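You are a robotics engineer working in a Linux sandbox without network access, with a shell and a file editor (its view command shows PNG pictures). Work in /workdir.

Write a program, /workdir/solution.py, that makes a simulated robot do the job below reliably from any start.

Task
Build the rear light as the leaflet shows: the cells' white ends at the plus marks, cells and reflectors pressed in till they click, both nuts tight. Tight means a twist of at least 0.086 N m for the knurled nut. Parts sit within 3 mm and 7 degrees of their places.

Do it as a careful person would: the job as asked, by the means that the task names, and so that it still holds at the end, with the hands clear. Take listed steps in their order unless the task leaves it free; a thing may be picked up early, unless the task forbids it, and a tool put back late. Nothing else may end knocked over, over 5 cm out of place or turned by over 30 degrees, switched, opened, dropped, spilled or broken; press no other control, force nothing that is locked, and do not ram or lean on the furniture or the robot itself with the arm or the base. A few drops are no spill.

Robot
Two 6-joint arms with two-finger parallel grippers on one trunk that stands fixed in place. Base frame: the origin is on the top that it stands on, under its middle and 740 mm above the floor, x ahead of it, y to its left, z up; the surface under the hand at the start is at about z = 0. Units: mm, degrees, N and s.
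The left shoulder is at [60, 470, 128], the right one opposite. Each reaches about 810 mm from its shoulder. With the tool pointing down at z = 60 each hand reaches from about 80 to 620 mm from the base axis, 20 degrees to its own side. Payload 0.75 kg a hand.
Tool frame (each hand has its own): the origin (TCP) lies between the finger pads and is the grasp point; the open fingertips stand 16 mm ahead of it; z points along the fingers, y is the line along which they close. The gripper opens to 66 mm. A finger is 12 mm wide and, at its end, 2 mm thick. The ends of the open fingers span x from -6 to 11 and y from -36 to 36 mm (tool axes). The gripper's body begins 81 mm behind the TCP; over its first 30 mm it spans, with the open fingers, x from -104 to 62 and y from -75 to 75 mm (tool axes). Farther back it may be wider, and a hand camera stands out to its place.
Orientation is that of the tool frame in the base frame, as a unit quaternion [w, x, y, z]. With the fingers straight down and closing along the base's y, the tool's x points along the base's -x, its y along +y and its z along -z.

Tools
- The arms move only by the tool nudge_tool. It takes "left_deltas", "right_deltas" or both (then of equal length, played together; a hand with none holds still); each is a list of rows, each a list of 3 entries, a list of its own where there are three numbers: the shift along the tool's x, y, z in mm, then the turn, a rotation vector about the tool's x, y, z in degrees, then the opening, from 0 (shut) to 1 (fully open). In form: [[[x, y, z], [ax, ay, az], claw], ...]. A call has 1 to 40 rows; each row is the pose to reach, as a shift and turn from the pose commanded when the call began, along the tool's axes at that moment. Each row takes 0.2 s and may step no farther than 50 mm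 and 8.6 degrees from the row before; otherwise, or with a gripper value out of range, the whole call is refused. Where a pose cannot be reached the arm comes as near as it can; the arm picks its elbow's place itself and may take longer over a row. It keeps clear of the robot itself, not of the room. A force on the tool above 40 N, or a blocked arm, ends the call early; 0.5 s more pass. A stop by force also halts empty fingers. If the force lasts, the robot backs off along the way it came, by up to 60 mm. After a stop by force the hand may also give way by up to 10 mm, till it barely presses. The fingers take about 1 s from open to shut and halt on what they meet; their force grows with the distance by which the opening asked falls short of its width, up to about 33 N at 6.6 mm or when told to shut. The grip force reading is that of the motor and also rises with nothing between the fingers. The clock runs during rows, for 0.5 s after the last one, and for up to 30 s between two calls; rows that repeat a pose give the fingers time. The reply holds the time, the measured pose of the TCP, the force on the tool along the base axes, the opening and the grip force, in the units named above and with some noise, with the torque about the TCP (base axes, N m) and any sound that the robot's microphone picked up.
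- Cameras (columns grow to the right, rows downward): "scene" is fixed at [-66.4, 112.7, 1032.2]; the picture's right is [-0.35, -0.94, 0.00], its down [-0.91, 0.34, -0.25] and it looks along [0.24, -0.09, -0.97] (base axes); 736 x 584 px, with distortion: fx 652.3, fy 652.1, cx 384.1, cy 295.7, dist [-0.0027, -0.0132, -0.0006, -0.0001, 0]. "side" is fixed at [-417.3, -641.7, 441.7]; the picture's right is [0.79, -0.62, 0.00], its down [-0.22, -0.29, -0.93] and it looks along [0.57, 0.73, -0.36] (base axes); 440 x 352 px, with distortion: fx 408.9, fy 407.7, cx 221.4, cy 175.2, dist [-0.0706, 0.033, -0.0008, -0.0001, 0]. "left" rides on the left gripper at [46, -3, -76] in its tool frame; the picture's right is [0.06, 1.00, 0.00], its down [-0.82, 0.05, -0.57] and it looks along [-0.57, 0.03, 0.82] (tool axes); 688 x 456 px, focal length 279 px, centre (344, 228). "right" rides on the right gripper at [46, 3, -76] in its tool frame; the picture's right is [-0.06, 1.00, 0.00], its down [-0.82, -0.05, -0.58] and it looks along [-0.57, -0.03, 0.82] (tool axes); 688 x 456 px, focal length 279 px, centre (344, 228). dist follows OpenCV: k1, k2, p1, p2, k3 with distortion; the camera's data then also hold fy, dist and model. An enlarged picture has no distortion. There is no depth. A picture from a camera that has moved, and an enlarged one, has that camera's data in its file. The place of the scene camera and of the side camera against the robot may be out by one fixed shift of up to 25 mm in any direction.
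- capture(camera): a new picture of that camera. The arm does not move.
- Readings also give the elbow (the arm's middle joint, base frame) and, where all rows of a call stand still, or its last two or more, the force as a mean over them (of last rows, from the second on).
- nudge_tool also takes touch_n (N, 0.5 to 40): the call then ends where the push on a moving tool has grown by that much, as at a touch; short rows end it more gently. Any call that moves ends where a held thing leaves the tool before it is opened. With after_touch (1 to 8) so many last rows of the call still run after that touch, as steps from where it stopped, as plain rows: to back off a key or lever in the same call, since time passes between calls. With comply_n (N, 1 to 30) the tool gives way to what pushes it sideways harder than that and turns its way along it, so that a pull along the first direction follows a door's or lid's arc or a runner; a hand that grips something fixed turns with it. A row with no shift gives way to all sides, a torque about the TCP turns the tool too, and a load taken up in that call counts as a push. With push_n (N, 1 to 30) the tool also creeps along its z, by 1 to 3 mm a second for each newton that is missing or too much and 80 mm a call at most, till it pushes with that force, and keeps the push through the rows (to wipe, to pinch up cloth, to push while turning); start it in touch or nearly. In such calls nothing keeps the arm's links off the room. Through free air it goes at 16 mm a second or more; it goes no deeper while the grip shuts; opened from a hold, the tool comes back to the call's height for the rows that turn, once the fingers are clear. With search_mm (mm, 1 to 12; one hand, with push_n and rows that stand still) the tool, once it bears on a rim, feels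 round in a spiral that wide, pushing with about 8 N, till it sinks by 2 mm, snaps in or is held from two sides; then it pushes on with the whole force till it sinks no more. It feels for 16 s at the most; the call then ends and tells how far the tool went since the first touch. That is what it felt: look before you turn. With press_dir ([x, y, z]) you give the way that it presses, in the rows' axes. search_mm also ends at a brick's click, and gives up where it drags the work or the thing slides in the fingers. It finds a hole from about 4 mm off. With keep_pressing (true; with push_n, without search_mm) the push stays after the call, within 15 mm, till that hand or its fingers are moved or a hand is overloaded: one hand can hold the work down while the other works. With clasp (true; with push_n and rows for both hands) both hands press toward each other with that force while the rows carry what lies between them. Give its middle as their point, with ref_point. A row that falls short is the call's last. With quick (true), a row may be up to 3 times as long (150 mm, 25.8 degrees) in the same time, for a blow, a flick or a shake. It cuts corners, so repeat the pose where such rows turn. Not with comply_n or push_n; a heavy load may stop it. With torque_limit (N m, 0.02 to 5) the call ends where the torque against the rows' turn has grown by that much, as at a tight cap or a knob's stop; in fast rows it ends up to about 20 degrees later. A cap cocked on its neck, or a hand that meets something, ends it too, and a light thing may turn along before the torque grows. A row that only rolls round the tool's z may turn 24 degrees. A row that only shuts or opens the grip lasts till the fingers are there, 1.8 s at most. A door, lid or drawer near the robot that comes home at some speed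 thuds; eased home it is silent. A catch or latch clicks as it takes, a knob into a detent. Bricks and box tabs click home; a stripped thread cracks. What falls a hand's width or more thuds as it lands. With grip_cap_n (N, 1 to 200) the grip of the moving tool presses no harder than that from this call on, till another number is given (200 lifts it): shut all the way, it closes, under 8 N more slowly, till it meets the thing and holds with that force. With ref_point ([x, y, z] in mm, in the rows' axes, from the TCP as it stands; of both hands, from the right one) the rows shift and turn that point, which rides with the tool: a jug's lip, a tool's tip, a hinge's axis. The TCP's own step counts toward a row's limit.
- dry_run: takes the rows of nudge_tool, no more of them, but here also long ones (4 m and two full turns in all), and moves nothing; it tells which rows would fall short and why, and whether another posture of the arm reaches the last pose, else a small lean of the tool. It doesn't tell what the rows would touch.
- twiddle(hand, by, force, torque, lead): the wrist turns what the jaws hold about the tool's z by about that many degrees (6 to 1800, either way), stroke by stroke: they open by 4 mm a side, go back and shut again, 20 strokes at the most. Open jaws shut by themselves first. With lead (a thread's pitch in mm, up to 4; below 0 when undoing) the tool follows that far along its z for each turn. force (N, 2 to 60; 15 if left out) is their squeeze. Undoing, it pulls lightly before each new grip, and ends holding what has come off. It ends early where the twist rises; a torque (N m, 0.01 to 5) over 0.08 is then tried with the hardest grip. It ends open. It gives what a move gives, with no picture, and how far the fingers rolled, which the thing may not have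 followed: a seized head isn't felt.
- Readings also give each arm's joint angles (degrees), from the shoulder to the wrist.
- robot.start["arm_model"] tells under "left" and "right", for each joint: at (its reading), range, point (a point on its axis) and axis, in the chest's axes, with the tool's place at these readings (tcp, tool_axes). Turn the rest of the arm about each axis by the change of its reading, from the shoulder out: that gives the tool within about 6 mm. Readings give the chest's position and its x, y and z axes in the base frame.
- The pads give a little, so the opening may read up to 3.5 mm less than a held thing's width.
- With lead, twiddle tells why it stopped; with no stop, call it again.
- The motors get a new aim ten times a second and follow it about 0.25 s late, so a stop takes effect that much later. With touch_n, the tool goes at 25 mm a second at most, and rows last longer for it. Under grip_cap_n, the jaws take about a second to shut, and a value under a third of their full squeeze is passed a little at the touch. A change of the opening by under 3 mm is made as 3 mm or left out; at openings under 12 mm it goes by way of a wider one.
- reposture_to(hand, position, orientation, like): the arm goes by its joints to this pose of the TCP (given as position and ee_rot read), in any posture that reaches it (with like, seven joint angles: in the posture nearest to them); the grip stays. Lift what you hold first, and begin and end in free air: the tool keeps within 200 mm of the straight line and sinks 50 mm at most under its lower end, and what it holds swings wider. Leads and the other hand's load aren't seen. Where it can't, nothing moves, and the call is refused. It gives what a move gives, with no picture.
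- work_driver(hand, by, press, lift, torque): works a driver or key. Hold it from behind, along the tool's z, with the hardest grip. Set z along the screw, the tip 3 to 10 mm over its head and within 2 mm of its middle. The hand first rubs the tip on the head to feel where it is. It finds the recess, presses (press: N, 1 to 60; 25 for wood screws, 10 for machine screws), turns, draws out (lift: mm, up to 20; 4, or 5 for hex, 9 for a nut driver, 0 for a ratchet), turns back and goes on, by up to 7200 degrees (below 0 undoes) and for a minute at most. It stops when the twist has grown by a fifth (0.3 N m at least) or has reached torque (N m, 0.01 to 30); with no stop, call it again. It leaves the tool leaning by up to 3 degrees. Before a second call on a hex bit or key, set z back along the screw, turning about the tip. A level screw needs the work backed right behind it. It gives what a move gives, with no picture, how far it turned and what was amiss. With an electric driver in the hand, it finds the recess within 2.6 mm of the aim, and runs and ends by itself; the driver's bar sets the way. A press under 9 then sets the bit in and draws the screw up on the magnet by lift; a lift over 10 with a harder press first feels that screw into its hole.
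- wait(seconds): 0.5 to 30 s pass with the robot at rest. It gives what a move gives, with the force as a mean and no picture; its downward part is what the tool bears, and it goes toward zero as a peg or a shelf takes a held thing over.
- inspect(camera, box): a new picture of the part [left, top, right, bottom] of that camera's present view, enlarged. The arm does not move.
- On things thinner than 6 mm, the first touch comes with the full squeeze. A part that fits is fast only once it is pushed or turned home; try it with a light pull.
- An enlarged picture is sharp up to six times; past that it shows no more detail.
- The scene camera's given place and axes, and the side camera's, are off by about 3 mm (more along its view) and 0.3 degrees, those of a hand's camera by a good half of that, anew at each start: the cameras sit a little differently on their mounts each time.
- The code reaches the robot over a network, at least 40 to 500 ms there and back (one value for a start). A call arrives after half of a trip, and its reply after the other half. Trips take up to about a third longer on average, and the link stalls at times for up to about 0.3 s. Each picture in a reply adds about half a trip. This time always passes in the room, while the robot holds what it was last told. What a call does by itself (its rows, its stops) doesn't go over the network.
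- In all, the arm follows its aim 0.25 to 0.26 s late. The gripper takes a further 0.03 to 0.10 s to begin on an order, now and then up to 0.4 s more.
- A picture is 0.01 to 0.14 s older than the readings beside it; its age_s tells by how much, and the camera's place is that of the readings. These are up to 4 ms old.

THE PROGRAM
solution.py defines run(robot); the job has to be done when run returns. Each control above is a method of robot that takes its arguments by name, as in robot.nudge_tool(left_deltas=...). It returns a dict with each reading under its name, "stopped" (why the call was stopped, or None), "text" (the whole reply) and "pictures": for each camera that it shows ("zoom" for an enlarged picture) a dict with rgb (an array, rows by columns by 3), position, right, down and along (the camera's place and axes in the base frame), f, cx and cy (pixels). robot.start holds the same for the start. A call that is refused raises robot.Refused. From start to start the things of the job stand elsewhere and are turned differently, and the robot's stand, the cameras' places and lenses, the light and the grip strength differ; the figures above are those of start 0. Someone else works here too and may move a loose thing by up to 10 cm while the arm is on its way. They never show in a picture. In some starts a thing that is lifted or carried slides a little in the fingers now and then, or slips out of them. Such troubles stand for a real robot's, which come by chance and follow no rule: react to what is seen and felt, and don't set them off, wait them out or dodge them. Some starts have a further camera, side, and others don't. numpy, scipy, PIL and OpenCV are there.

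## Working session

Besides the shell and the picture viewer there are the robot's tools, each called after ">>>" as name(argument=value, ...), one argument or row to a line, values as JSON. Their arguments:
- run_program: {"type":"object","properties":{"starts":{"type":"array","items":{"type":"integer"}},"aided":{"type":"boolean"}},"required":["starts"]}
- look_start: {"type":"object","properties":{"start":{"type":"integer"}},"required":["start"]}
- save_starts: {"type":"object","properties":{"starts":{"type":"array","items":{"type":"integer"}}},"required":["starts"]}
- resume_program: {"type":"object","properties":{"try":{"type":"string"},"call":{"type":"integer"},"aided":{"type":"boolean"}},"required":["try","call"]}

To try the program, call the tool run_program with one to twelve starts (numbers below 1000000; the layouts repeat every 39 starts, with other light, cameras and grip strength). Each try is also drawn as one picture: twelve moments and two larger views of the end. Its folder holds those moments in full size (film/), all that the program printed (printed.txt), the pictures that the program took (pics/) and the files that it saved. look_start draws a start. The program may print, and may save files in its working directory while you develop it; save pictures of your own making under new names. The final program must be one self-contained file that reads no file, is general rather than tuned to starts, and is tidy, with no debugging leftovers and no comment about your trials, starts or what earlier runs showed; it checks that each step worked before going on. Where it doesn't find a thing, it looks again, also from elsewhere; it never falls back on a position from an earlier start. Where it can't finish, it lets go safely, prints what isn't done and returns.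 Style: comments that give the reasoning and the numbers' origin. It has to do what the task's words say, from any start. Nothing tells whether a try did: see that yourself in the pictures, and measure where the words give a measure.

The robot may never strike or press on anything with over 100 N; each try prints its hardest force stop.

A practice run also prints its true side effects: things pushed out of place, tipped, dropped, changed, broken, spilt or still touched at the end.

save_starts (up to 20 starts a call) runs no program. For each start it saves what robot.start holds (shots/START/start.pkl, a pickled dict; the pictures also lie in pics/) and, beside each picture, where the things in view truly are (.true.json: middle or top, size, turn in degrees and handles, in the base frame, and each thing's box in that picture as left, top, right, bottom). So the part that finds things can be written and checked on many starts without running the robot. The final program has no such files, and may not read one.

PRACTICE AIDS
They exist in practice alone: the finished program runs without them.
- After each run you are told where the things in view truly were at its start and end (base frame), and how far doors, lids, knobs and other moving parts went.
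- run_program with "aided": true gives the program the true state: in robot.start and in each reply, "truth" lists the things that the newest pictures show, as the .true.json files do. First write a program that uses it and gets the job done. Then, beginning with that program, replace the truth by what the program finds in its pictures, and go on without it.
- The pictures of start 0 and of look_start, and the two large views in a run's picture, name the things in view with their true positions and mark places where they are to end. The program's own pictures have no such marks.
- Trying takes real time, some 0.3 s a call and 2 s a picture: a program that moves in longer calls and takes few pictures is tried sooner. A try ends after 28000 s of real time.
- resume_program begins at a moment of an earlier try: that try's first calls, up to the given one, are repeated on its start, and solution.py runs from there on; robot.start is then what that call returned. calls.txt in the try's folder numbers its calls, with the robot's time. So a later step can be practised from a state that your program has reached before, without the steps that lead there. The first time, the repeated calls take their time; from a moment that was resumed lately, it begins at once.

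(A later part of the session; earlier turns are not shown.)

```bash
cd /workdir && cat src/e_scene.py src/f_plan.py
```

```text
# ----------------------------------------------------------------------------------------
# Finding the things on the table.
# ----------------------------------------------------------------------------------------
class Kind:
    """A sort of thing. It looks the same after a turn by period (0: after any turn)."""

    def __init__(self, name, shape, period, count=1, rest=0.0, near=None):
        self.name, self.shape, self.period, self.count, self.rest = name, shape, period, count, rest
        self.near = near or shape                                # its shape in enlarged pictures from a hand
        self.size = np.linalg.norm(shape.points[:, :2], axis=1).max()
        self.top = max(centre[2] + half[2] for centre, half in shape.boxes)
        self.pitch = float(np.clip(self.size / 16, 1, 4))        # mm a pixel, for sliding it over the table
        steps = max(1, round(period * DEG * self.size / (2.5 * self.pitch)))
        self.yaws = np.arange(steps) * period / steps


HOLDER = Kind("holder", holder_shape(), 360)
TRAY = Kind("tray", tray_shape(), 180)
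LEAFLET = Kind("leaflet", leaflet_shape(), 360)
BOARD = Kind("diode board", board_shape(), 360)
CUP = Kind("mirror cup", cup_shape(), 0, near=cup_shape(True))
CELL = Kind("cell", cell_shape(), 360, 2, rest=7.0)
COVER = Kind("cover", cover_shape(), 180)
NUT = Kind("knurled nut", nut_shape(), 0, 2)
REFLECTOR = Kind("reflector", reflector_shape(), 180, 2)
ROBOT = Kind("robot", robot_shape(), 0)
LEAFLET.yaws = np.arange(-40, 41, 2)                             # it faces the robot
TABLE = np.array([[-70, -550], [630, 490]])                      # what the hands reach of the top


def stitched(whole, tiles):
    """One sharp view out of enlarged parts of a picture, each brought to the whole's brightness."""
    f = float(np.median([tile.f for tile in tiles]))
    corners = np.array([(np.array([[0, 0], tile.size]) - tile.centre) * f / tile.f for tile in tiles])
    centre = -corners[:, 0].min(0)
    size = tuple(np.ceil(corners[:, 1].max(0) + centre).astype(int))
    rgb, clear = np.zeros((*size[::-1], 3), np.uint8), np.zeros(size[::-1], np.uint8)
    for tile in tiles:
        grid = np.stack(np.meshgrid(*(np.arange(4, n, 8.0) for n in tile.size)), -1)
        rays = np.dstack([(grid - tile.centre) / tile.f, np.ones(grid.shape[:2])]) * 100
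        gain = whole.colours(whole.project(rays)).mean((0, 1)) / tile.colours(grid).mean((0, 1))
        warp = np.c_[np.eye(2) * f / tile.f, centre - tile.centre * f / tile.f]
        inside = cv2.warpAffine(np.pad(tile.clear[2:-2, 2:-2], 2), warp, size) > 0
        rgb[inside] = np.clip(cv2.warpAffine(tile.rgb, warp, size, flags=cv2.INTER_CUBIC)[inside] * gain, 0, 255)
        clear[inside] = 1
    right, down, along, position = whole.pose[:3].T
    view = View(dict(rgb=rgb, f=f, cx=centre[0], cy=centre[1], right=right, down=down, along=along, position=position))
    view.clear = clear
    return view


def scene_view(robot):
    """The table in the scene camera, enlarged piece by piece to about 0.6 mm a pixel."""
    whole = View(robot.capture(camera="scene")["pictures"]["scene"])
    x, y = np.meshgrid(*(np.arange(low, high + 1, 20) for low, high in TABLE.T))
    points = carry(inverse(whole.pose), np.c_[x.ravel(), y.ravel(), np.zeros(x.size)])
    pixels = whole.project(points)
    pixels = pixels[whole.shows(pixels, 0)]
    size = np.round(whole.size / np.clip(np.median(points[:, 2]) / whole.f / 0.6, 2, 5))
    low, high = pixels.min(0), pixels.max(0)
    count = np.ceil((high - low - 8) / (size - 8)).astype(int)
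    tiles = []
    for left in np.linspace(low[0], high[0] - size[0], count[0]):
        for top in np.linspace(low[1], high[1] - size[1], count[1]):
            corner = np.floor([left, top])
            if ((pixels > corner + 4) & (pixels < corner + size - 4)).all(1).sum() > 8:
                box = [int(v) for v in (*corner, *(corner + size))]
                tiles.append(View(robot.inspect(camera="scene", box=box)["pictures"]["zoom"]))
    return stitched(whole, tiles)


def resting_freedom(kind, T, shift, yaw, height, tilt):
    """The twists of a thing that lies at T (camera's frame). A cell may lean on the tray."""
    if kind is CELL:
        return freedom(T, (shift, shift, height + 2), (0, tilt + 6, yaw), T[:3, 3])
    return freedom(T, (shift, shift, height), (tilt, tilt, yaw if kind.period else 0), T[:3, 3])


class Thing:
    def __init__(self, kind, T, quality=1.0):
        self.kind, self.pose, self.quality = kind, T, quality

    def distance(self, points):
        return self.kind.shape.distance(carry(inverse(self.pose), points))

    def covers(self, point, eye):
        """Whether the point lies in this thing, or behind it as seen from eye."""
        point, eye = carry(inverse(self.pose), [point, eye])
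        shape = self.kind.shape
        return shape.distance(point[None])[0] < 1 or shape.hides(point[None], eye, 0)[0]


def occluders(things, camera):
    return [(thing.kind.shape, inverse(camera) @ thing.pose) for thing in things]


def find(kind, view, camera, known=(), area=TABLE, height=1.0, tries=5):
    """Things of this kind in an area of the table and apart from the known ones, the best first."""
    half = max(0.09 * camera[2, 3], 40)      # the slant of the view changes little over such a square
    counts = np.ceil((area[1] - area[0]) / (2 * half)).astype(int)
    likely = []
    for cell in np.ndindex(*counts):
        middle = area[0] + (np.array(cell) + 0.5) * (area[1] - area[0]) / counts
        likely += likely_poses(kind.shape, kind.rest, kind.yaws, kind.pitch, view, camera, middle, half)
    found = []
    for score, T in sorted(likely, key=lambda pair: -pair[0]):
        middle = np.r_[T[:2, 3], 10]
        if any(norm(T[:2, 3] - other.pose[:2, 3]) < 0.5 * kind.size for other in found) or any(
                thing.covers(middle, camera[:3, 3]) for thing in known if thing.kind is not TRAY):
            continue
        fits = []
        for yaw in (0, 180) if kind in (HOLDER, BOARD) else (0,):        # these two look much alike both ways
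            seen = inverse(camera) @ T @ pose(yaw=yaw)
            fits.append(search(kind.shape, seen, [view], resting_freedom(kind, seen, 1.5 * kind.pitch, 4, height, 0.4)))
        fit = max(fits, key=lambda fit: fit.count)
        shown = kind.shape.seen_from(inverse(fit.pose)[:3, 3])[4]
        share = min(fit.share, 1.3 * fit.count / max(shown.sum(), len(shown) / 3))
        found.append(Thing(kind, camera @ fit.pose, (share + score) / 2 * (fit.strain < 7)))
        if len(found) == tries:
            break
    apart = []
    for thing in sorted(found, key=lambda thing: -thing.quality):
        if all(other.distance(thing.pose[None, :3, 3])[0] > 4 for other in apart):
            apart.append(thing)
    return apart


# ----------------------------------------------------------------------------------------
# Planning: how to take a part so that it can be put in, clear of everything else.
# ----------------------------------------------------------------------------------------
class Grip:
    """A part is held across one of its axes (None: any), where it has this width, with the fingertips
    at this height in its frame and this squeeze. It meets its seat at the height entry above it."""

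    def __init__(self, across, width, tips, squeeze, entry, slides=(0,), lifts=(0,)):
        self.across, self.width, self.tips, self.squeeze, self.entry = across, width, tips, squeeze, entry
        self.slides, self.lifts = slides, lifts      # other places for the fingers, along them and upward


# The tips stay 1.5 mm off the table, and 1.5 mm over the 2.5 mm frames on the cover.
GRIPS = {
    BOARD: Grip(EY, 34, 1.5, 20, 9.5, (0, 6, -6, 12, -12), (0, 2.5)),
    CUP: Grip(None, 24, 1.8, 12, 5.5, (0,), (0, 3, 5.5)),
    CELL: Grip(EY, 14, -4, 33, 10, (0, 4, -4, 8, -8), (0, 2)),
    COVER: Grip(EX, 58, 3, 33, STUD_Z - WALL_Z, (0, 8, -8, 16, -16), (0, 5, 10.5)),
    NUT: Grip(None, 18, 4, 15, 9.5, (0,), (0, 3)),
    REFLECTOR: Grip(EX, 44, 3.7, 33, 2.5, (0, 4, -4), (0, 2)),
}
BODY = body_points()


def clearance(T, openings, things):
    """The least room round the fingers at these openings; the gripper's body needs 8 mm more."""
    fingers, body = carry(T, np.vstack([finger_points(o) for o in openings])), carry(T, BODY)
    room = 10.0
    for thing in things:
        away = thing.distance(T[None, :3, 3])[0]
        if away < 130:
            room = min(room, thing.distance(fingers).min())
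        if away < 200:
            room = min(room, thing.distance(body).min() - 8)
    return room


def tightness(room):
    return math.inf if room < 0.4 else 3.0 * max(0, 3 - room) ** 2


def grasps(part):
    """(cost, tool pose) for the ways to close the fingers on the part, the plainest first."""
    grip, found = GRIPS[part.kind], []
    turns = np.arange(0, 360, 15) if grip.across is None else heading(grip.across) + np.array([-90, 90])
    for yaw, lean, slide, lift in itertools.product(turns, (0, 8, -8, 16, -16, 24, -24, 32, -32), grip.slides, grip.lifts):
        R = turn(EZ * yaw) @ DOWN @ turn(EY * lean)
        # A nut goes on the axis that the wrist rolls about, all else a little nearer the pads' middle.
        touch = np.array([0 if part.kind is NUT else 2, 0, TIP_Z - 4])
        corners = np.array([[-1.2, 0, TIP_Z], [8.5, 0, TIP_Z]]) @ R.T
        place = np.r_[(turn(EZ * yaw) @ EX * slide - R @ touch)[:2], grip.tips + lift - corners[:, 2].min()]
        T = part.pose @ pose(place, R)
        cost = 0.15 * abs(lean) + 0.1 * angle_between(T[:3, 2], -EZ) + 0.3 * abs(slide) + 0.6 * lift
        found.append((cost, T))
    return sorted(found, key=lambda pair: pair[0])


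def alike(kind):
    """Turns that leave the part looking the same."""
    if kind is CELL:
        return [pose(R=turn(EX * roll)) for roll in range(-20, 21, 4)]
    return [pose(yaw=yaw) for yaw in np.arange(0, 360, kind.period or 15)]


def best_placing(arm, kind, held, seat, things):
    """(cost, tool pose) to bring a part, at held in the tool's frame, to its seat."""
    best, width = (math.inf, None), GRIPS[kind].width
    options = []
    for twin in alike(kind):
        T = seat @ twin @ inverse(held)
        turning = abs(wrap(heading(T[:3, 1]) - heading(arm.tool[:3, 1])))
        options.append((arm.effort(T) + 0.15 * angle_between(T[:3, 2], -EZ) + 0.002 * turning, T))
    for cost, T in sorted(options, key=lambda pair: pair[0]):
        if cost < best[0] and arm.effort(raised(T, max(25, STUD_Z + 12 - seat[2, 3]))) < math.inf:
            cost += tightness(clearance(T, [width + 4], things))
            best = min(best, (cost, T), key=lambda pair: pair[0])
    return best


class Plan:
    def __init__(self, cost=math.inf, arm=None, grasp=None, opening=None):
        self.cost, self.arm, self.grasp, self.opening = cost, arm, grasp, opening


def best_grasp(arms, part, things, seat=None, barred=lambda arm, T: False):
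    """The cheapest way to take the part, and to put it on its seat too if one is given."""
    best, width, placings = Plan(), GRIPS[part.kind].width, {}
    for base, T in grasps(part):
        if base >= best.cost:
            break
        for arm in arms:
            cost = base + arm.effort(T)
            if cost >= best.cost or arm.effort(raised(T, 35)) == math.inf or barred(arm, T):
                continue
            if carry(T, finger_points(width))[:, 2].min() < 0.8:
                continue
            # 5 mm of air on each side of the part where there is room for it, else 2.5.
            extra, opening = min((tightness(clearance(T, [width, o], things)) + 0.4 * (width + 10 - o), o)
                                 for o in (min(width + 10, FULL_OPENING), width + 5))
            cost += extra
            if seat is not None and cost < best.cost:
                held = inverse(T) @ part.pose
                if part.kind is NUT and angle_between(held[:3, 2], -EZ) > 1:
                    continue
                key = arm.name, tuple(np.round(held[:3, 2:] if part.kind.period == 0 else held[:3], 2).ravel())
                if key not in placings:
                    placings[key] = best_placing(arm, part.kind, held, seat, things)[0]
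                cost += placings[key]
            if cost < best.cost:
                best = Plan(cost, arm, T, opening)
    return best
```

```bash
cd /workdir && cat src/g_job.py dev/x1.py dev/dbg.py dev/x2.py dev/build.py dev/geo.py dev/sv1.py dev/mo.py dev/ba5.py
```

```text
# ----------------------------------------------------------------------------------------
# The job. The world's frame is the scene camera's, set down so that the holder stands at z = 0.
# ----------------------------------------------------------------------------------------
PARTS = (COVER, BOARD, REFLECTOR, CELL, NUT, CUP)        # the large ones first: they hide look-alikes
FOUND = 0.6                                              # the least quality of a true match


def hand_pose(x, y, z, yaw=0.0):
    return pose((x, y, z), turn(EZ * yaw) @ DOWN)


def at_height(T, z):
    return raised(T, z - T[2, 3])


def laid_down(kind, T):
    """T without the tilt and height that the thing cannot have on the table."""
    if kind is CELL and T[2, 3] > kind.rest + 1.5:
        across = unit(np.cross(EZ, T[:3, 0]))
        return pose(T[:3, 3], np.c_[T[:3, 0], across, np.cross(T[:3, 0], across)])
    return pose((*T[:2, 3], kind.rest), yaw=heading(T[:3, 0]))


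class Job:
    def __init__(self, robot):
        self.robot = robot
        self.arms = [Arm(robot, "left"), Arm(robot, "right")]
        self.holder, self.fixed, self.loose = None, [Thing(ROBOT, pose())], []
        self.scene_camera, self.busy = None, None

    @property
    def things(self):
        return self.fixed + self.loose

    def apart_from(self, part):
        return [thing for thing in self.things if thing is not part]

    # ---- Moving about -------------------------------------------------------------------

    def in_lane(self, T):
        """T, moved along x to where the hand can turn clear of mast, arm's foot and leaflet."""
        T = T.copy()
        T[0, 3] = max(T[0, 3], 170 + 0.6 * np.clip(abs(T[1, 3]) - 300, 0, 150))
        for thing in self.fixed:
            while thing.kind is LEAFLET and thing.distance(T[None, :3, 3] + 81 * EZ)[0] < 135:
                T[0, 3] -= 5
        return T

    def travel(self, arm, T, opening=None):
        """Up as far as the things under the way need, across, and down to T."""
        if not arm.in_step:
            arm.get_in_step()
        way = [arm.tool, T]
        if norm(gap(*way)[:2]) > 40 or norm(gap(*way)[3:]) > 20:
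            way[1:1] = [self.in_lane(P) for P in way]
        line = np.vstack([np.linspace(a[:3, 3], b[:3, 3], 40) for a, b in zip(way, way[1:])]) * [1, 1, 0]
        width, under = 60, TIP_Z
        if arm.load:
            points = carry(arm.held, arm.load.kind.shape.points[:, :3])
            width = max(width, arm.load.kind.size + 20)
            under = max(under, *(-(points @ P[2, :3]).min() for P in way))
        top = max([thing.kind.top + thing.pose[2, 3] for thing in self.things
                   if thing.kind not in (ROBOT, LEAFLET) and thing.distance(line).min() < width], default=0)
        cruise = top + under + 12
        if way[0][2, 3] < cruise - 5:
            arm.go(arm.within_reach(at_height(way[0], cruise)), step=15)
        level = [arm.within_reach(at_height(P, max(cruise, min(way[0][2, 3], T[2, 3])))) for P in way[1:]]
        arm.go(*level, opening=opening)
        if abs(level[-1][2, 3] - T[2, 3]) > 1:
            arm.go(T, step=15)

    def park(self, arm):
        """To the arm's own side, out of the other's way and of the scene camera's view."""
        arm.get_in_step()
        arm.go(arm.within_reach(at_height(arm.tool, max(arm.tool[2, 3], 130))))
        arm.go(self.in_lane(arm.tool), hand_pose(300, 420 * arm.side, 250), hand_pose(306, 642 * arm.side, 250),
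               opening=FULL_OPENING)

    def use(self, arm):
        """Only one arm at a time is over the table."""
        if self.busy not in (None, arm):
            self.park(self.busy)
        self.busy = arm
        if arm and not arm.calibration.sightings:
            self.calibrate(arm)

    # ---- Looking ------------------------------------------------------------------------

    def survey(self):
        """Finds the holder, the tray, the leaflet and the parts in the scene camera."""
        view = scene_view(self.robot)
        camera = view.pose
        found = find(HOLDER, view, camera, area=np.array([[60, -200], [440, 200]]), height=15, tries=2)
        if not found or found[0].quality < FOUND:
            raise Trouble("the holder is not to be seen")
        self.holder = found[0]
        level = pose((*self.holder.pose[:2, 3], 0), yaw=heading(self.holder.pose[:3, 0]))
        self.scene_camera = camera = raised(camera, -self.holder.pose[2, 3])
        self.holder.pose = level
        self.fixed.append(self.holder)
        for kind in (LEAFLET, *PARTS, TRAY):
            for thing in find(kind, view, camera, self.things)[:kind.count]:
                if thing.quality > FOUND:
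                    thing.pose = laid_down(kind, thing.pose)
                    (self.loose if kind in PARTS else self.fixed).append(thing)

    def sight_holder(self, arm, view=None):
        others = [(arm.load.kind.shape, inverse(arm.mount) @ arm.held)] if arm.load else []
        return arm.sight(view or arm.look(), HOLDER.shape, self.holder.pose, others=others)

    def calibrate(self, arm):
        """Looks at the holder with the wrist turned four ways: that tells the joints' errors apart."""
        x, y = self.holder.pose[:2, 3]
        for z, yaw, side in ((170, 0, 20), (115, 70, 0), (110, -90, 30), (120, -180, 0), (105, 0, -25)):
            self.travel(arm, arm.within_reach(hand_pose(x, y + side * arm.side, z, yaw * arm.side)), FULL_OPENING)
            if not arm.calibration.sightings:
                arm.find_mount()
            self.sight_holder(arm)
        if len(arm.calibration.sightings) < 3:
            raise Trouble(f"the {arm.name} hand's camera does not make out the holder")

    def measure(self, arm, part):
        """A close look at a loose part under the hand. False if it is not there."""
        kind = part.kind
        for shift in (3.0, 0.7):
            seen = inverse(arm.camera) @ part.pose
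            view = arm.look(None if shift > 1 else carry(seen, kind.shape.points[:, :3]))
            play = resting_freedom(kind, seen, 3, 3, 0.7, 0.5)
            fit = arm.sight(view, kind.shape if shift > 1 else kind.near, part.pose, play, occluders(self.apart_from(part), arm.camera))
            if fit.share < 0.5 or fit.count < 25:
                return False
            part.pose = laid_down(kind, arm.camera @ fit.pose)
        return True

    def check_hand(self, arm):
        """Measures where the part sits in the fingers."""
        kind = arm.load.kind
        seen = inverse(arm.mount) @ arm.held
        view = arm.look(carry(seen, kind.shape.points[:, :3]))
        pads = inverse(arm.mount) @ pose((2, 0, TIP_Z - 4))
        fit = search(kind.near, seen, [view], freedom(pads, (1.5, 0.4, 1.5), (1, 4, 1), seen[:3, 3]))
        if fit.share < 0.45 or fit.count < 20:
            return False
        arm.held = arm.mount @ fit.pose
        return True

    # ---- Taking and putting -------------------------------------------------------------

    def take(self, part, seat):
        grip = GRIPS[part.kind]
        plan = best_grasp(self.arms, part, self.apart_from(part), seat)
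        arm = plan.arm
        if arm is None:
            raise Trouble("no grasp")
        self.use(arm)
        self.travel(arm, arm.within_reach(raised(plan.grasp, 60)), FULL_OPENING)
        if not self.measure(arm, part):
            raise Trouble("not there")
        plan = best_grasp([arm], part, self.apart_from(part), seat)
        above = part.kind.top + part.pose[2, 3] + 4 - carry(plan.grasp, finger_points(plan.opening))[:, 2].min()
        self.travel(arm, raised(plan.grasp, above + 15), plan.opening)
        arm.come_down(raised(plan.grasp, above), TIP_Z * EZ, 1.0)
        arm.sink(arm.miss(plan.grasp, TIP_Z * EZ)[1], step=5)
        arm.set_fingers(0, grip_cap_n=grip.squeeze)
        arm.load, arm.held = part, inverse(arm.tool) @ part.pose
        arm.held[1, 3] = 0                   # the fingers have brought it to their middle
        self.loose.remove(part)
        arm.sink(-25, step=6)
        self.check_hand(arm)
        return arm

    def bring(self, arm, seat, tolerance=0.5):
        """Carries the held part to just over where it meets its seat. Gives the tool's pose at the seat."""
        kind = arm.load.kind
        entry = GRIPS[kind].entry + 2
        T = best_placing(arm, kind, arm.held, seat, self.things)[1]
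        self.travel(arm, raised(T, entry + 15))
        self.check_hand(arm)
        self.sight_holder(arm)
        T = best_placing(arm, kind, arm.held, seat, self.things)[1]
        arm.come_down(raised(T, entry), arm.held[:3, 3], tolerance)
        return T

    def let_go(self, arm):
        part, arm.load = arm.load, None
        part.pose = arm.tool @ arm.held
        arm.set_fingers(GRIPS[part.kind].width + 5)
        arm.sink(-25, step=5)
        return part

    def seated(self, arm, part, seat):
        """Looks where the part lies against its seat; gives the twist from the seat."""
        kind = part.kind
        self.travel(arm, arm.within_reach(at_height(arm.tool, STUD_Z + 30)), FULL_OPENING)
        view = arm.look()
        self.sight_holder(arm, view)
        seen = inverse(arm.camera) @ part.pose
        view = arm.look(carry(seen, kind.shape.points[:, :3]))
        free = freedom(seen, (1.5, 1.5, 2), (3 * (kind is not CELL), 3, 3 * (kind.period > 0)), seen[:3, 3])
        fit = search(kind.near, seen, [view], free, occluders([self.holder], arm.camera))
        part.pose = arm.camera @ fit.pose
        return fit

    def seat(self, x, y, z):
        return self.holder.pose @ pose((x, y, z))

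DBG["keep"] = True
def press_steps(job, arm, T, depths):
    for d in depths:
        if not arm.sink(d, step=3, hold=2): break
        print(f"   sink {d:.1f}: part", rel(job, arm.tool @ arm.held), "F", arm.force, "open", arm.opening)
def run(robot):
    job = Job(robot)
    for arm in job.arms: job.park(arm)
    job.survey()
    steps = [(BOARD, (0, 0, 28.6), (12, 3)), (CUP, (0, 0, 37.3), (7, 3)), (CELL, (0, 38, 36.5), (4, 3, 2, 2, 2, 2, 2, 2, 2)), (CELL, (0, -38, 36.5), (4, 3, 2, 2, 2, 2, 2, 2, 2)),
             (COVER, (0, 0, 36.1), (4, 4, 5, 5, 5, 4, 3, 2, 2)), (NUT, (0, 61, 55.4), (2, 2, 2)), (NUT, (0, -61, 55.4), (2, 2, 2)),
             (REFLECTOR, (0, 33, 55.4), (2, 2, 2, 2, 2, 2, 2)), (REFLECTOR, (0, -33, 55.4), (2, 2, 2, 2, 2, 2, 2))]
    for kind, at, depths in steps:
        seat = job.seat(*at)
        plans = [(best_grasp(job.arms, t, job.apart_from(t), seat).cost, i, t) for i, t in enumerate(job.loose) if t.kind is kind]
        print("=====", kind.name, [round(p[0], 1) for p in plans])
        part = min(plans)[2]
        arm = job.take(part, seat)
        print("held", arm.name, arm.held[:3, 3], turn_vector(arm.held[:3, :3] @ DOWN), arm.opening)
        T = job.bring(arm, seat)
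        print("   part", rel(job, arm.tool @ arm.held), "F", arm.force, "tool", rel(job, arm.tool @ pose(R=DOWN)))
        press_steps(job, arm, T, depths)
        if kind is NUT:
            for _ in range(4):
                arm.read(robot.twiddle(hand=arm.name, by=1800, force=15, torque=0.12, lead=0.8)); arm.lose_step()
                print("   tool", rel(job, arm.tool @ pose(R=DOWN)), arm.opening, arm.force)
                if "twist" in arm.reply["text"] or arm.reply["stopped"]: break
            arm.load = None; part.pose = seat; arm.claw = arm.opening / 66; arm.sink(-25, step=5)
        else:
            job.let_go(arm)
        job.seated(arm, part, seat)
        print("seated", rel(job, part.pose))
        HOLDER.shape.join(kind.shape, inverse(job.holder.pose) @ part.pose)


# ---------------- development only ----------------
import pickle, time
np.set_printoptions(linewidth=200, suppress=True, precision=2)
DBG = dict(n=0, save=True, verbose=1, fits=[])
def overlay(shape, T, view, others=()):
    img = (255 * (view.rgb[:, :, ::-1] / 255.) ** .7).astype(np.uint8)
    img[view.clear == 0, 2] = np.maximum(img[view.clear == 0, 2], 60)
    places, pixels, normals, tones, _ = visible_edges(shape, T, view, others)
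    if len(places):
        o, q = find_edges(view, pixels, normals, tones, 2)
        for p, a, b in zip(pixels, o, q):
            cv2.circle(img, tuple(np.round(p * 8).astype(int)), 8, (0, 255, 0) if abs(a) < 1.2 and b > .25 else (255, 0, 255), -1, cv2.LINE_AA, 3)
    return img
_search = search
def search(shape, T, views, free, others=(), keep=4):
    fit = _search(shape, T, views, free, others, keep)
    import inspect as _i
    who = _i.stack(0)[1].function
    if who != "find":
        name = next((k.name.split()[-1] for k in (HOLDER, *PARTS) if k.shape is shape or k.near is shape), "other")
        DBG["n"] += 1
        if DBG["verbose"]: print(f"   [{DBG['n']}] {who} {name} share {fit.share:.2f} n {fit.count} strain {fit.strain:.1f} moved {gap(fit.pose, T)}")
        if DBG["save"]:
            img = overlay(shape, fit.pose, views[0], others)
            cv2.putText(img, f"{DBG['n']} {who} {name} {fit.share:.2f}", (4, 30), 0, .6, (0, 255, 255), 1)
            cv2.imwrite(f"fit{DBG['n']:03d}.jpg", img)
            v = views[0]
            if DBG.get("keep"): pickle.dump(dict(n=DBG["n"], who=who, name=name, pose=fit.pose, prior=T, free=free, share=fit.share, f=v.f, centre=v.centre, cam=v.pose, png=cv2.imencode(".png", np.dstack([v.rgb, v.clear]))[1], others=[(o.boxes, w) for o, w in others], opening=DBG.get("opening"), boxes=list(shape.boxes)), open(f"fit{DBG['n']:03d}.pkl", "wb"))
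    return fit
_read = Arm.read
def read(self, reply):
    _read(self, reply); DBG["opening"] = self.opening; DBG["t"] = reply.get("time"); DBG["calls"] = DBG.get("calls", 0) + 1
    extra = [l for l in reply.get("text", "").split("\n") if l and not l.startswith(("left_", "right_", "time", "chest", "left joints allow", "right joints allow"))]
    if reply is not self.robot.start and (extra or reply.get("stopped")): print("   t", reply["time"], "REPLY", reply.get("stopped"), "|", " / ".join(extra)[:400])
Arm.read = read
_come = Arm.come_down
def come_down(self, T, point, tolerance, tries=5):
    n = DBG["calls"]; ok = _come(self, T, point, tolerance, tries)
    print(f"   come_down {ok} calls {DBG['calls'] - n} miss", np.array(self.miss(T, point)))
    return ok
Arm.come_down = come_down
def rel(job, T):
    g = inverse(job.holder.pose) @ T
    return np.r_[g[:3, 3], turn_vector(g[:3, :3])]

np.set_printoptions(linewidth=200, suppress=True, precision=2)
def show(tag, r, n="right"):
    extra = [l for l in r["text"].split("\n") if l and not l.startswith(("left_", "right_", "time", "chest"))]
    print(tag, r["time"], r[n + "_position"], "q", r[n + "_joint angles"], "o", r[n + "_opening"], r[n + "_gripper_force"], "F", r[n + "_ft_force"], "M", r[n + "_torque"], r["stopped"], extra)
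def run(robot):
    show("start", robot.start)
    for kw in (dict(by=90, force=15), dict(by=180, force=15), dict(by=360, force=15, lead=0.8), dict(by=360, force=15, torque=0.12)):
        try: r = robot.twiddle(hand="right", **kw); show(str(kw), r)
        except robot.Refused as e: print("refused", e)
    print(r["text"], r.keys())
import sys,glob
# usage: build.py out files...
open(sys.argv[1],'w').write(''.join(open(f).read() for f in sys.argv[2:]))
import numpy as np, cv2, json, pickle, glob
from scipy.spatial.transform import Rotation as Rot
def camR(p): 
    R=np.array([p['right'],p['down'],p['along']],float).T
    u,s,v=np.linalg.svd(R); return u@v
def ray(p,uv):
    uv=np.atleast_2d(np.array(uv,float))
    K=np.array([[p['f'],0,p['cx']],[0,p.get('fy',p['f']),p['cy']],[0,0,1]])
    n=cv2.undistortPoints(uv.reshape(-1,1,2),K,np.array(p.get('dist',[0]*5),float)).reshape(-1,2)
    return np.c_[n,np.ones(len(n))]@camR(p).T
def onz(p,uv,z):
    d=ray(p,uv); o=np.array(p['position']); return o+d*((z-o[2])/d[:,2])[:,None]
def proj(p,X):
    X=np.atleast_2d(X); c=(X-np.array(p['position']))@camR(p)
    K=np.array([[p['f'],0,p['cx']],[0,p.get('fy',p['f']),p['cy']],[0,0,1]])
    return cv2.projectPoints(c.astype(float),np.zeros(3),np.zeros(3),K,np.array(p.get('dist',[0]*5),float))[0].reshape(-1,2)
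def truth(s):
    T={}
    for f in glob.glob(f'/workdir/shots/{s}/pics/*.true.json'):
        for t in json.load(open(f))['things']: T[(t['name'],tuple(t['centre']))]=t
    return list(T.values())
def start(s): return pickle.load(open(f'/workdir/shots/{s}/start.pkl','rb'))
def load(png):
    p=json.load(open(png[:-4]+'.json')); p['rgb']=cv2.imread(png)[:,:,::-1].copy(); return p
import glob,sys,geo,pickle,time
for f in sorted(glob.glob('/workdir/src/[a-e]*.py')): exec(open(f).read())
np.set_printoptions(linewidth=200,suppress=True,precision=1)
def scene(run):
    d=f'/workdir/runs/{run}/pics/'
    return stitched(View(geo.load(sorted(glob.glob(d+'*scene.png'))[-1])),[View(geo.load(f)) for f in sorted(glob.glob(d+'*zoom.png'))])
NAMES={BOARD:'diode board',CUP:'mirror cup',CELL:'battery cell',COVER:'light cover',NUT:'knurled nut',REFLECTOR:'prism reflector',LEAFLET:'rear light leaflet'}
if __name__=='__main__':
  for s in sys.argv[1:]:
    t=time.time(); v=scene(f'013_start{s}'); cam=v.pose.copy()
    r=find(HOLDER,v,cam,height=15,tries=2); H=r[0].pose; print('==',s,'holder',[round(float(x.quality),2) for x in r],H[:3,3],H[:3,2]*57,round(heading(H[:3,0]),1),round(time.time()-t,1))
    cam[2,3]-=H[2,3]; H[2,3]=0; known=[r[0]]
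    tr=geo.truth(int(s)); line=''
    for k in (LEAFLET,COVER,TRAY,BOARD,REFLECTOR,CELL,NUT,CUP):
        t=time.time(); r=find(k,v,cam,known); P=np.array([x['centre'] for x in tr if x['name']==NAMES.get(k)]).reshape(-1,3)
        out=[]; known+=r[:k.count]
        for x in r[:k.count+1]:
            T=x.pose; d=(T[:2,3]-P[:,:2]) if len(P) else np.array([T[:2,3]-H[:2,3]-[59,220]]); d=d+([96,0] if k is LEAFLET else 0); d=d[np.linalg.norm(d,axis=1).argmin()]
            out.append(f"{x.quality:.2f}"+("" if norm(d)<35 else f"X"))
        line+=f'{k.name[:7]} '+' '.join(out)+' | '
    print(line)
import cv2,sys,numpy as np,glob
# usage: mo.py out ncols scale files...
out,nc,sc=sys.argv[1],int(sys.argv[2]),float(sys.argv[3])
ims=[]
for f in sys.argv[4:]:
    i=cv2.imread(f); 
    i=(255*(i/255.)**0.7).astype(np.uint8)
    i=cv2.resize(i,(int(688*sc),int(688*sc*i.shape[0]/i.shape[1])),interpolation=cv2.INTER_AREA); cv2.putText(i,f.split('/')[-1][:-4],(4,14),0,.45,(0,255,255),1); ims.append(i)
H=max(i.shape[0] for i in ims); ims=[np.pad(i,((0,H-i.shape[0]),(0,0),(0,0))) for i in ims]
while len(ims)%nc: ims.append(ims[0]*0)
cv2.imwrite(out,np.vstack([np.hstack(ims[k:k+nc]) for k in range(0,len(ims),nc)]))
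from shapes_p import *; import pickle,glob,sys
np.set_printoptions(linewidth=200,suppress=True,precision=2)
def load(f):
    d=pickle.load(open(f,'rb')); im=cv2.imdecode(d['png'],-1); c=d['cam']
    v=View(dict(rgb=im[...,:3],f=d['f'],cx=d['centre'][0],cy=d['centre'][1],right=c[:3,0],down=c[:3,1],along=c[:3,2],position=c[:3,3])); v.clear=im[...,3].copy()
    oth=[]
    for b,w in d['others']: s=Shape(); s.boxes=b; oth.append((s,w))
    return d,v,oth
def cell(d):
    d=NS(**d);S=Shape()
    S.flanks(EX*-23.5,EX*11.5,d.R,TEAL,24);S.flanks(EX*13.5,EX*23,d.Rw,PALE,8)
    xring(S,d.a,d.R,-EX,OUTLINE,TEAL,d.r);xring(S,d.b,d.Rw,EX,OUTLINE,PALE,d.r2);xring(S,d.w,d.Rw,EX,MARK,TEAL,band=True)
    return S
def reflector(d):
    d=NS(**d);S=Shape(); c=rectangle(0,0,d.hx,d.hy)
    S.border(c,d.z,OUTLINE,RED,d.r,count=20); S.band(c,d.zb,RED,20)
    S.border(rectangle(0,0,d.bx,d.by),0,OUTLINE,DARK,.5,-EZ,count=12); S.uprights(d.hx,d.hy,4,9,RED,.6,4)
    return S
def cover(d):
    d=NS(**d);S=Shape(); c=rectangle(0,0,d.hx,d.hy)
    S.border(c,d.z,OUTLINE,RED,d.r,count=30);S.border(c,0,OUTLINE,RED,.3,-EZ,count=30); S.uprights(d.hx,d.hy,1,19,RED,.4,8)
    S.ring((0,0,d.z),d.lr,EZ,MARK,ANY,count=30)
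    for s in(1,-1):
        S.ring((0,s*d.sy,d.z),d.sr,EZ,OUTLINE,ANY,count=20,hole=True)
        S.border(rectangle(0,s*d.fy,d.fa,d.fb),d.fz,OUTLINE,ANY,count=14)
        S.border(rectangle(0,s*d.fy,d.ia,d.ib)[::-1],d.fz,OUTLINE,ANY,count=14)
    return S
M=dict(cell=(cell,dict(R=7,a=-25,b=24,w=12.5,r=.8,r2=.8,Rw=7.1),['R','a']),
 reflector=(reflector,dict(hx=22,hy=14.4,z=9.7,r=.8,zb=3.5,bx=22.3,by=14.7),['hx']),
 cover=(cover,dict(hx=29,hy=72,z=19.3,r=.4,sy=61,sr=3.2,lr=12.5,fy=33,fa=24.4,fb=17.2,fz=21.5,ia=22.8,ib=15.3),['hy']))
if __name__=='__main__':
    name=sys.argv[1]; make,D,fixed=M[name]; items=[]; O=[]
    for f in sorted(sum([glob.glob(f'../runs/{r}/fit*.pkl') for r in sys.argv[2:]],[])):
        d,v,oth=load(f)
        if d['name']==name and (d['f']>300 or name=='cover') and d['share']>.5: items.append([d['pose'],[v]]); O.append(oth)
    D=bundle(make,D,fixed,items,(6,6,4,3,2,2,2),others=lambda i:O[i])
    montage([draw(make(D),T,vs[0],O[i]) for i,(T,vs) in enumerate(items)][:9],3,'a.png',.9)
```

```bash
cd /workdir && ls runs runs/016* runs/016*/film | head -120; cat runs/016_start1/printed.txt | head -150
```

```text
runs:
002_start1
004_start5
005_start5
006_start5
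007_start12
007_start29
007_start5
008_start12
009_start12
009_start29
010_start12
010_start29
011_start12
012_start12
013_start0
013_start1
013_start10
013_start14
013_start15
013_start17
013_start18
013_start20
013_start27
013_start3
013_start7
013_start8
014_start20
015_start0
016_start1
017_start1

runs/016_start1:
calls.txt
film
film.png
fit001.jpg
fit001.pkl
fit002.jpg
fit002.pkl
fit003.jpg
fit003.pkl
fit004.jpg
fit004.pkl
fit005.jpg
fit005.pkl
fit006.jpg
fit006.pkl
fit007.jpg
fit007.pkl
fit008.jpg
fit008.pkl
fit009.jpg
fit009.pkl
fit010.jpg
fit010.pkl
fit011.jpg
fit011.pkl
fit012.jpg
fit012.pkl
fit013.jpg
fit013.pkl
fit014.jpg
fit014.pkl
fit015.jpg
fit015.pkl
fit016.jpg
fit016.pkl
fit017.jpg
fit017.pkl
fit018.jpg
fit018.pkl
fit019.jpg
fit019.pkl
fit020.jpg
fit020.pkl
fit021.jpg
fit021.pkl
fit022.jpg
fit022.pkl
fit023.jpg
fit023.pkl
fit024.jpg
fit024.pkl
fit025.jpg
fit025.pkl
fit026.jpg
fit026.pkl
fit027.jpg
fit027.pkl
fit028.jpg
fit028.pkl
fit029.jpg
fit029.pkl
fit030.jpg
fit030.pkl
fit031.jpg
fit031.pkl
fit032.jpg
fit032.pkl
fit033.jpg
fit033.pkl
fit034.jpg
fit034.pkl
fit035.jpg
fit035.pkl
fit036.jpg
fit036.pkl
fit037.jpg
fit037.pkl
fit038.jpg
fit038.pkl
fit039.jpg
fit039.pkl
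fit040.jpg
fit040.pkl
fit041.jpg
fit041.pkl
fit042.jpg
fit042.pkl
===== diode board [np.float64(0.3)]
   [1] find_mount other share 1.00 n 116 strain 1.6 moved [ 1.13 -0.31  2.59 -0.07 -0.02  0.02]
   [2] sight holder share 0.86 n 367 strain 0.9 moved [  5.92 -12.92  -8.48   2.09  -0.46   1.03]
   [3] sight holder share 0.90 n 322 strain 1.5 moved [-1.01  0.26  0.38  0.32  0.14  0.  ]
   [4] sight holder share 0.94 n 389 strain 1.1 moved [-0.08  0.53  0.13  0.11  0.06 -0.07]
   [5] sight holder share 0.94 n 375 strain 1.0 moved [ 0.04  0.03  0.44  0.01 -0.05 -0.06]
   [6] sight holder share 0.92 n 334 strain 1.6 moved [ 0.11  0.44  0.77 -0.12  0.03  0.  ]
   [7] sight board share 0.89 n 145 strain 0.6 moved [-1.2  -0.13  0.93  0.14  0.07 -0.13]
   [8] sight board share 0.81 n 131 strain 0.8 moved [ 0.14 -0.32  0.59  0.31  0.05 -0.01]
   come_down True calls 8 miss [0.71 1.12 0.42]
   [9] check_hand board share 0.87 n 125 strain 0.8 moved [ 0.17 -0.33 -0.12  0.22 -0.31  0.52]
held left [ 1.71  0.15 16.55] [  -0.13    0.1  -179.93] 33.3
   [10] check_hand board share 0.84 n 120 strain 0.1 moved [ 0.01  0.01 -0.03  0.05 -0.05 -0.01]
   [11] sight holder share 0.92 n 228 strain 1.7 moved [-0.38 -0.67 -0.05 -0.03 -0.01 -0.09]
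   come_down True calls 14 miss [0.15 0.14 0.16]
   part [-0.04 -0.15 40.24 -0.13 -0.01  0.09] F [ 0.7 -2.2  4.4] tool [  -1.72    0.08   56.76   -0.19   -0.38 -179.82]
   sink 12.0: part [ 0.49 -0.38 28.54 -0.03 -0.08  0.16] F [ 0.91 -2.95  7.39] open 33.3
   sink 3.0: part [ 0.59 -0.54 28.27 -0.12 -0.12  0.16] F [ 1.47 -3.25 13.66] open 33.3
   [12] sight holder share 0.93 n 339 strain 0.8 moved [ 0.07 -0.18  0.15  0.07 -0.03 -0.04]
   [13] seated board share 0.69 n 111 strain 1.7 moved [-1.73  0.06  1.04  0.73 -2.15  2.34]
seated [-0.07  1.17 27.5   0.3  -0.74 -3.01]
===== mirror cup [0.0]
   [14] sight cup share 0.79 n 56 strain 1.4 moved [ 1.96 -1.8   0.5   0.24  0.    0.04]
   [15] sight cup share 0.97 n 123 strain 0.1 moved [-0.27  0.19  0.04  0.01 -0.01 -0.01]
   come_down True calls 2 miss [ 0.28 -0.35  0.44]
   [16] check_hand cup share 1.00 n 89 strain 0.8 moved [ 0.21 -1.08 -0.29 -0.05  0.1   0.04]
held left [ 1.39  0.14 17.21] [-0.12 -0.14  0.16] 22.9
   [17] check_hand cup share 0.98 n 87 strain 0.1 moved [ 0.03 -0.03  0.09 -0.14  0.08  0.05]
   [18] sight holder share 0.83 n 287 strain 1.3 moved [ 0.57 -0.05  0.18 -0.07  0.02  0.01]
   come_down True calls 7 miss [0.34 1.41 0.27]
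   part [-0.18 -0.29 46.21 -0.2  -0.18 -0.03] F [  4.4 -13.8  -0.9] tool [ 1.21 -0.33 63.51 -0.43  0.1   0.13]
   sink 7.0: part [ 0.17 -0.45 42.94 -0.6  -0.32 -0.  ] F [ 3.66 -9.69  0.88] open 22.9
   sink 3.0: part [ 0.26 -1.03 42.15 -0.83 -0.4  -0.01] F [ 3.12 -7.8   2.03] open 22.9
   [19] sight holder share 0.85 n 423 strain 0.9 moved [-0.16 -0.04  0.13 -0.05  0.06  0.05]
   [20] seated cup share 1.00 n 126 strain 2.4 moved [ 1.88 -2.5   3.02  0.18  0.71  0.49]
seated [-0.18  0.87 38.36  0.02 -0.16 -0.01]
===== cell [np.float64(2.2), np.float64(2.2)]
   [21] sight cell share 0.84 n 90 strain 0.8 moved [-0.46 -1.42 -0.45  4.21  0.51 -0.28]
   [22] sight cell share 0.85 n 91 strain 1.5 moved [-0.01 -0.97  4.1  -0.   -0.11  0.14]
   come_down True calls 7 miss [ 0.91 -0.43  0.16]
   [23] check_hand cell share 0.78 n 59 strain 1.5 moved [ 0.22 -1.72  1.12  1.38  0.04  0.08]
held left [ 3.05  0.18 13.78] [  2.12  -0.07 179.75] 12.7
   [24] check_hand cell share 0.68 n 51 strain 0.3 moved [-0.07 -0.04  0.37 -0.26 -0.11  0.08]
   [25] sight holder share 0.76 n 283 strain 0.8 moved [-0.15 -0.15  0.05 -0.02  0.01 -0.07]
   come_down True calls 5 miss [0.03 0.59 0.23]
   part [ 0.02 37.98 49.09 11.9  -0.12 -0.16] F [-0.3 -1.7  4.5] tool [ -2.62  35.21  62.97   1.52 -18.53 178.88]
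   sink 4.0: part [-0.02 38.63 44.57 11.9  -0.12 -0.18] F [ 0.42 -2.01  4.19] open 12.7
   sink 3.0: part [-0.17 38.39 42.55 11.79 -0.06 -0.16] F [ 0.94 -3.79  6.2 ] open 12.7
   sink 2.0: part [-0.17 38.38 42.25 11.75 -0.07 -0.16] F [ 1.32 -3.9   8.7 ] open 12.7
   sink 2.0: part [-0.07 38.35 42.04 11.71 -0.08 -0.16] F [-0.14  0.42  9.44] open 12.7
   sink 2.0: part [ 0.14 38.27 41.64 11.64 -0.07 -0.12] F [ 0.03 -0.52 12.43] open 12.7
   sink 2.0: part [ 0.31 38.13 39.23 11.6  -0.08 -0.22] F [-0.72  0.18 13.19] open 12.7
   t 195.9 REPLY None | heard: snap
   sink 2.0: part [ 0.29 38.11 37.05 11.62 -0.07 -0.24] F [-0.05  0.71 12.78] open 12.7
   sink 2.0: part [ 0.29 38.12 36.96 11.63 -0.07 -0.14] F [-0.05 -0.67 17.47] open 12.7
   sink 2.0: part [ 0.28 38.12 36.86 11.63 -0.07 -0.14] F [-2.08  5.55 17.83] open 12.7
   [26] sight holder share 0.73 n 375 strain 0.7 moved [-0.05  0.23  0.06 -0.03  0.   -0.04]
   [27] seated cell share 0.85 n 82 strain 1.6 moved [-0.11  1.42 -1.45 -3.57 -0.39  0.17]
seated [ 0.01 37.72 39.04 11.62  3.53 -0.05]
===== cell [np.float64(1.8)]
   [28] sight cell share 0.87 n 93 strain 1.3 moved [ 0.5  -1.98  2.67  2.4   0.4  -0.3 ]
   [29] sight cell share 0.81 n 87 strain 0.5 moved [-0.07  0.23 -0.46 -2.63 -0.27  0.13]
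   come_down True calls 12 miss [0.41 0.07 0.15]
   [30] check_hand cell share 0.75 n 57 strain 2.1 moved [ 0.23 -1.71  2.56 -0.02 -0.02  0.09]
held left [ 1.59  0.23 15.08] [   0.16   -0.2  -179.73] 12.7
   [31] check_hand cell share 0.82 n 62 strain 0.1 moved [ 0.05 -0.01 -0.01 -0.02  0.07  0.01]
   [32] sight holder share 0.76 n 272 strain 1.1 moved [ 0.04 -0.34 -0.29  0.04 -0.08 -0.03]
   come_down True calls 2 miss [0.4  0.01 0.43]
   part [ -0.01 -37.6   48.51 -12.13  -0.23   0.33] F [ 1.1 -2.1  4.2] tool [  -1.73  -34.22   63.2     0.5   -18.66 -178.44]
   sink 4.0: part [  0.09 -38.12  43.83 -12.1   -0.24   0.36] F [ 0.69 -2.1   4.54] open 12.7
   sink 3.0: part [  0.22 -38.18  41.7  -12.15  -0.24  -0.04] F [ 0.86 -1.75  6.98] open 12.7
   sink 2.0: part [  0.22 -38.09  41.6  -12.13  -0.24  -0.14] F [-0.76  2.17  7.64] open 12.7
   sink 2.0: part [  0.21 -38.19  41.41 -12.19  -0.26  -0.13] F [-0.06  1.93 10.5 ] open 12.7
   sink 2.0: part [  0.21 -38.22  41.02 -12.2   -0.28  -0.23] F [-0.27  2.43 11.9 ] open 12.7
   sink 2.0: part [  0.35 -38.45  40.33 -12.37  -0.3   -0.44] F [-0.72  2.87 14.39] open 12.7
   sink 2.0: part [ -0.01 -38.33  38.21 -12.46  -0.29  -0.77] F [-0.36  2.33 13.35] open 12.7
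   sink 2.0: part [ -0.03 -38.33  37.73 -12.49  -0.31  -0.87] F [-0.34  2.79 15.94] open 12.7
   sink 2.0: part [  0.16 -38.54  37.35 -12.54  -0.34  -0.85] F [-0.39  3.26 17.26] open 12.7
   [33] sight holder share 0.75 n 398 strain 0.8 moved [ 0.05  0.08  0.04  0.05 -0.06  0.02]
   [34] seated cell share 0.83 n 89 strain 2.6 moved [ 0.07  2.43 -3.55  4.41 -0.08  0.73]
seated [  0.35 -37.82  41.68 -12.57  -4.82  -1.16]
===== cover [5.8]
   [35] find_mount other share 1.00 n 116 strain 2.1 moved [-2.43  0.4   2.46 -0.02 -0.03  0.06]
   [36] sight holder share 0.89 n 622 strain 1.9 moved [ 9.24  1.27 -2.5  -3.72  1.4  -0.82]
   [37] sight holder share 0.77 n 492 strain 1.7 moved [ 0.43 -0.97 -0.92  0.08  0.09 -0.01]
   [38] sight holder share 0.77 n 527 strain 0.8 moved [ 0.45 -0.15 -0.21  0.07  0.04 -0.03]
   [39] sight holder share 0.84 n 543 strain 1.2 moved [-0.38  0.18 -0.43  0.08 -0.08 -0.12]
   [40] sight holder share 0.73 n 436 strain 1.8 moved [-0.04 -1.    0.21  0.06  0.07  0.04]
   [41] sight cover share 0.78 n 151 strain 1.9 moved [ 0.19 -2.66  0.13 -0.01  0.16  0.09]
   [42] sight cover share 0.73 n 141 strain 1.6 moved [ 0.19 -0.68  1.13 -0.34  0.21  0.03]
   come_down True calls 10 miss [ 1.04 -0.44  0.51]
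   [43] check_hand cover share 0.71 n 121 strain 1.0 moved [ 0.19 -0.48  1.09 -0.88  0.39 -0.1 ]
held right [-3.83  0.18 21.3 ] [  0.18  -0.3  -90.01] 56.9
   [44] check_hand cover share 0.77 n 136 strain 1.4 moved [-0.13  1.05  1.55  0.35 -0.22  0.13]
   [45] sight holder share 0.00 n 0 strain 0.0 moved [0. 0. 0. 0. 0. 0.]
   come_down True calls 8 miss [ 0.35 -0.61  0.24]
   part [ -0.23  -0.27  66.09   0.1   -0.28 179.86] F [0.1 3.  3.1] tool [-0.24 -5.93 88.03  0.24 -0.13 90.08]
   sink 4.0: part [ -0.2   -0.54  60.92   0.13  -0.18 179.85] F [0.48 2.83 3.93] open 56.9
   sink 4.0: part [ -0.26  -0.88  57.24   0.11  -0.21 179.84] F [0.65 2.54 4.03] open 56.9
   sink 5.0: part [ -0.2   -0.99  51.63   0.14  -0.1  179.83] F [0.24 1.41 3.89] open 56.9
   sink 5.0: part [ -0.1   -0.77  47.85  -0.03  -0.22 179.89] F [1.42 5.4  6.97] open 56.9
   sink 5.0: part [  0.35   0.17  43.62  -0.21  -0.77 179.87] F [0.87 3.85 4.52] open 56.9
   sink 4.0: part [  0.93   0.36  39.73  -0.38  -0.8  179.89] F [1.04 4.06 4.71] open 56.9
   sink 3.0: part [  0.86   0.34  37.44  -0.39  -0.83 179.99] F [0.62 3.52 5.23] open 56.9
   sink 2.0: part [   0.77    0.35   36.43    0.39    0.84 -179.89] F [0.78 3.87 7.05] open 56.9
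   sink 2.0: part [   0.78    0.34   36.03    0.4     0.89 -179.89] F [ 0.78  3.8  10.01] open 56.9
   [46] sight holder share 0.25 n 165 strain 1.0 moved [ 0.24 -0.03  0.22  0.07 -0.05  0.01]
   [47] seated cover share 0.91 n 176 strain 0.6 moved [-0.12 -0.59 -0.49  0.98  0.09  0.15]
seated [   0.86   -0.44   36.12    0.06   -0.64 -179.97]
===== knurled nut [np.float64(2.1), np.float64(2.1)]
   [48] sight nut share 0.90 n 85 strain 0.3 moved [-0.39 -0.24  0.12  0.    0.03  0.03]
   [49] sight nut share 0.97 n 91 strain 0.5 moved [ 0.22 -0.2   0.49  0.03  0.    0.01]
   come_down True calls 5 miss [ 0.66 -0.49  0.4 ]
   [50] check_hand nut share 0.94 n 59 strain 0.2 moved [ 0.03 -0.19  0.03  0.63  0.1   0.07]
held right [ 0.52  0.04 21.41] [ 0.    0.65 -0.1 ] 16.9
   [51] check_hand nut share 0.87 n 55 strain 0.3 moved [-0.02 -0.03  0.45 -0.27 -0.04 -0.02]
   [52] sight holder share 0.46 n 171 strain 0.7 moved [-0.14 -0.1   0.04 -0.01  0.03  0.06]
   come_down True calls 5 miss [0.34 0.35 0.26]
   part [ 0.23 60.75 67.25 -0.14  0.05 59.79] F [-1.6 -7.8  0.6] tool [ 0.32 60.91 89.04  0.12 -0.26 59.69]
   sink 2.0: part [ 0.36 61.48 65.72 -0.03 -0.06 60.09] F [-0.1  -0.47  3.12] open 16.9
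   sink 2.0: part [ 0.26 61.34 64.52 -0.09  0.01 60.1 ] F [0.93 2.84 4.28] open 16.9
   sink 2.0: part [ 0.36 61.21 62.42 -0.11  0.02 60.09] F [1.32 6.48 5.17] open 16.9
   t 426.5 REPLY the arm has no room for the strokes | fingers rolled: 174.0 / strokes: 5 / stopped: the arm has no room for the strokes
   tool [   0.28   59.71   84.79   -0.23   -0.1  -100.  ] 16.6 [-2.7 -4.6  0.4]
   [53] sight holder share 0.49 n 329 strain 1.5 moved [0.11 0.01 0.62 0.14 0.06 0.01]
   [54] seated nut share 0.65 n 62 strain 1.3 moved [ 0.33  2.08 -1.    0.17  0.38  0.26]
seated [ 0.06 59.82 57.4   0.06 -0.49  0.  ]
===== knurled nut [0.1]
   [55] sight nut share 0.98 n 92 strain 0.5 moved [-0.98 -0.47  0.21 -0.04 -0.02 -0.  ]
   [56] sight nut share 0.97 n 91 strain 0.5 moved [ 0.25  0.05  0.58  0.08 -0.01  0.  ]
   come_down True calls 15 miss [1.01 0.24 0.32]
   [57] check_hand nut share 0.51 n 31 strain 0.5 moved [ 0.05 -0.3   0.16  1.72 -0.09 -0.08]
held right [-0.28  0.06 20.24] [-0.38  1.95  0.21] 16.6
   [58] check_hand nut share 0.72 n 44 strain 0.2 moved [-0.01  0.05  0.3  -0.61  0.03  0.03]
   [59] sight holder share 0.48 n 284 strain 2.1 moved [-0.36  0.6  -0.54 -0.07  0.1  -0.  ]
   come_down True calls 5 miss [ 0.32 -0.24  0.14]
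   part [  0.08 -60.69  66.66  -0.08   0.12  -0.03] F [2.  1.8 4.7] tool [ -0.85 -60.56  87.11  -0.46  -1.22   0.19]
   sink 2.0: part [  0.21 -60.9   64.57  -0.08   0.11  -0.04] F [0.26 1.97 4.17] open 16.6
   sink 2.0: part [  0.64 -60.75  62.7   -0.03   0.11   0.  ] F [-0.04  2.11  4.56] open 16.6
   sink 2.0: part [  1.09 -60.56  59.74  -0.03  -0.21   0.04] F [0.76 2.77 5.29] open 16.6
   t 519.0 REPLY the arm has no room for the strokes | fingers rolled: 225.0 / strokes: 6 / stopped: the arm has no room for the strokes
   tool [  0.16 -60.85  80.23   0.53  -1.58 -78.29] 16.9 [2.7 6.4 0.6]
   [60] sight holder share 0.55 n 191 strain 1.6 moved [-0.33  0.6  -0.19 -0.   -0.03 -0.04]
   [61] seated nut share 0.65 n 62 strain 1.6 moved [ 0.14  2.5  -1.82  0.27 -0.14 -0.1 ]
seated [  0.24 -61.91  58.26   0.23   0.22  -0.  ]
===== reflector [0.3, 0.3]
   [62] sight reflector share 0.80 n 80 strain 2.2 moved [-1.87 -0.35  2.6  -0.02  0.13 -0.07]
   [63] sight reflector share 0.98 n 98 strain 2.2 moved [ 0.41 -0.86  2.19  0.14  0.   -0.03]
   come_down True calls 7 miss [0.4  0.35 0.6 ]
   [64] check_hand reflector share 0.86 n 61 strain 0.7 moved [ 0.   -0.42 -0.48  2.07  0.15  0.32]
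```

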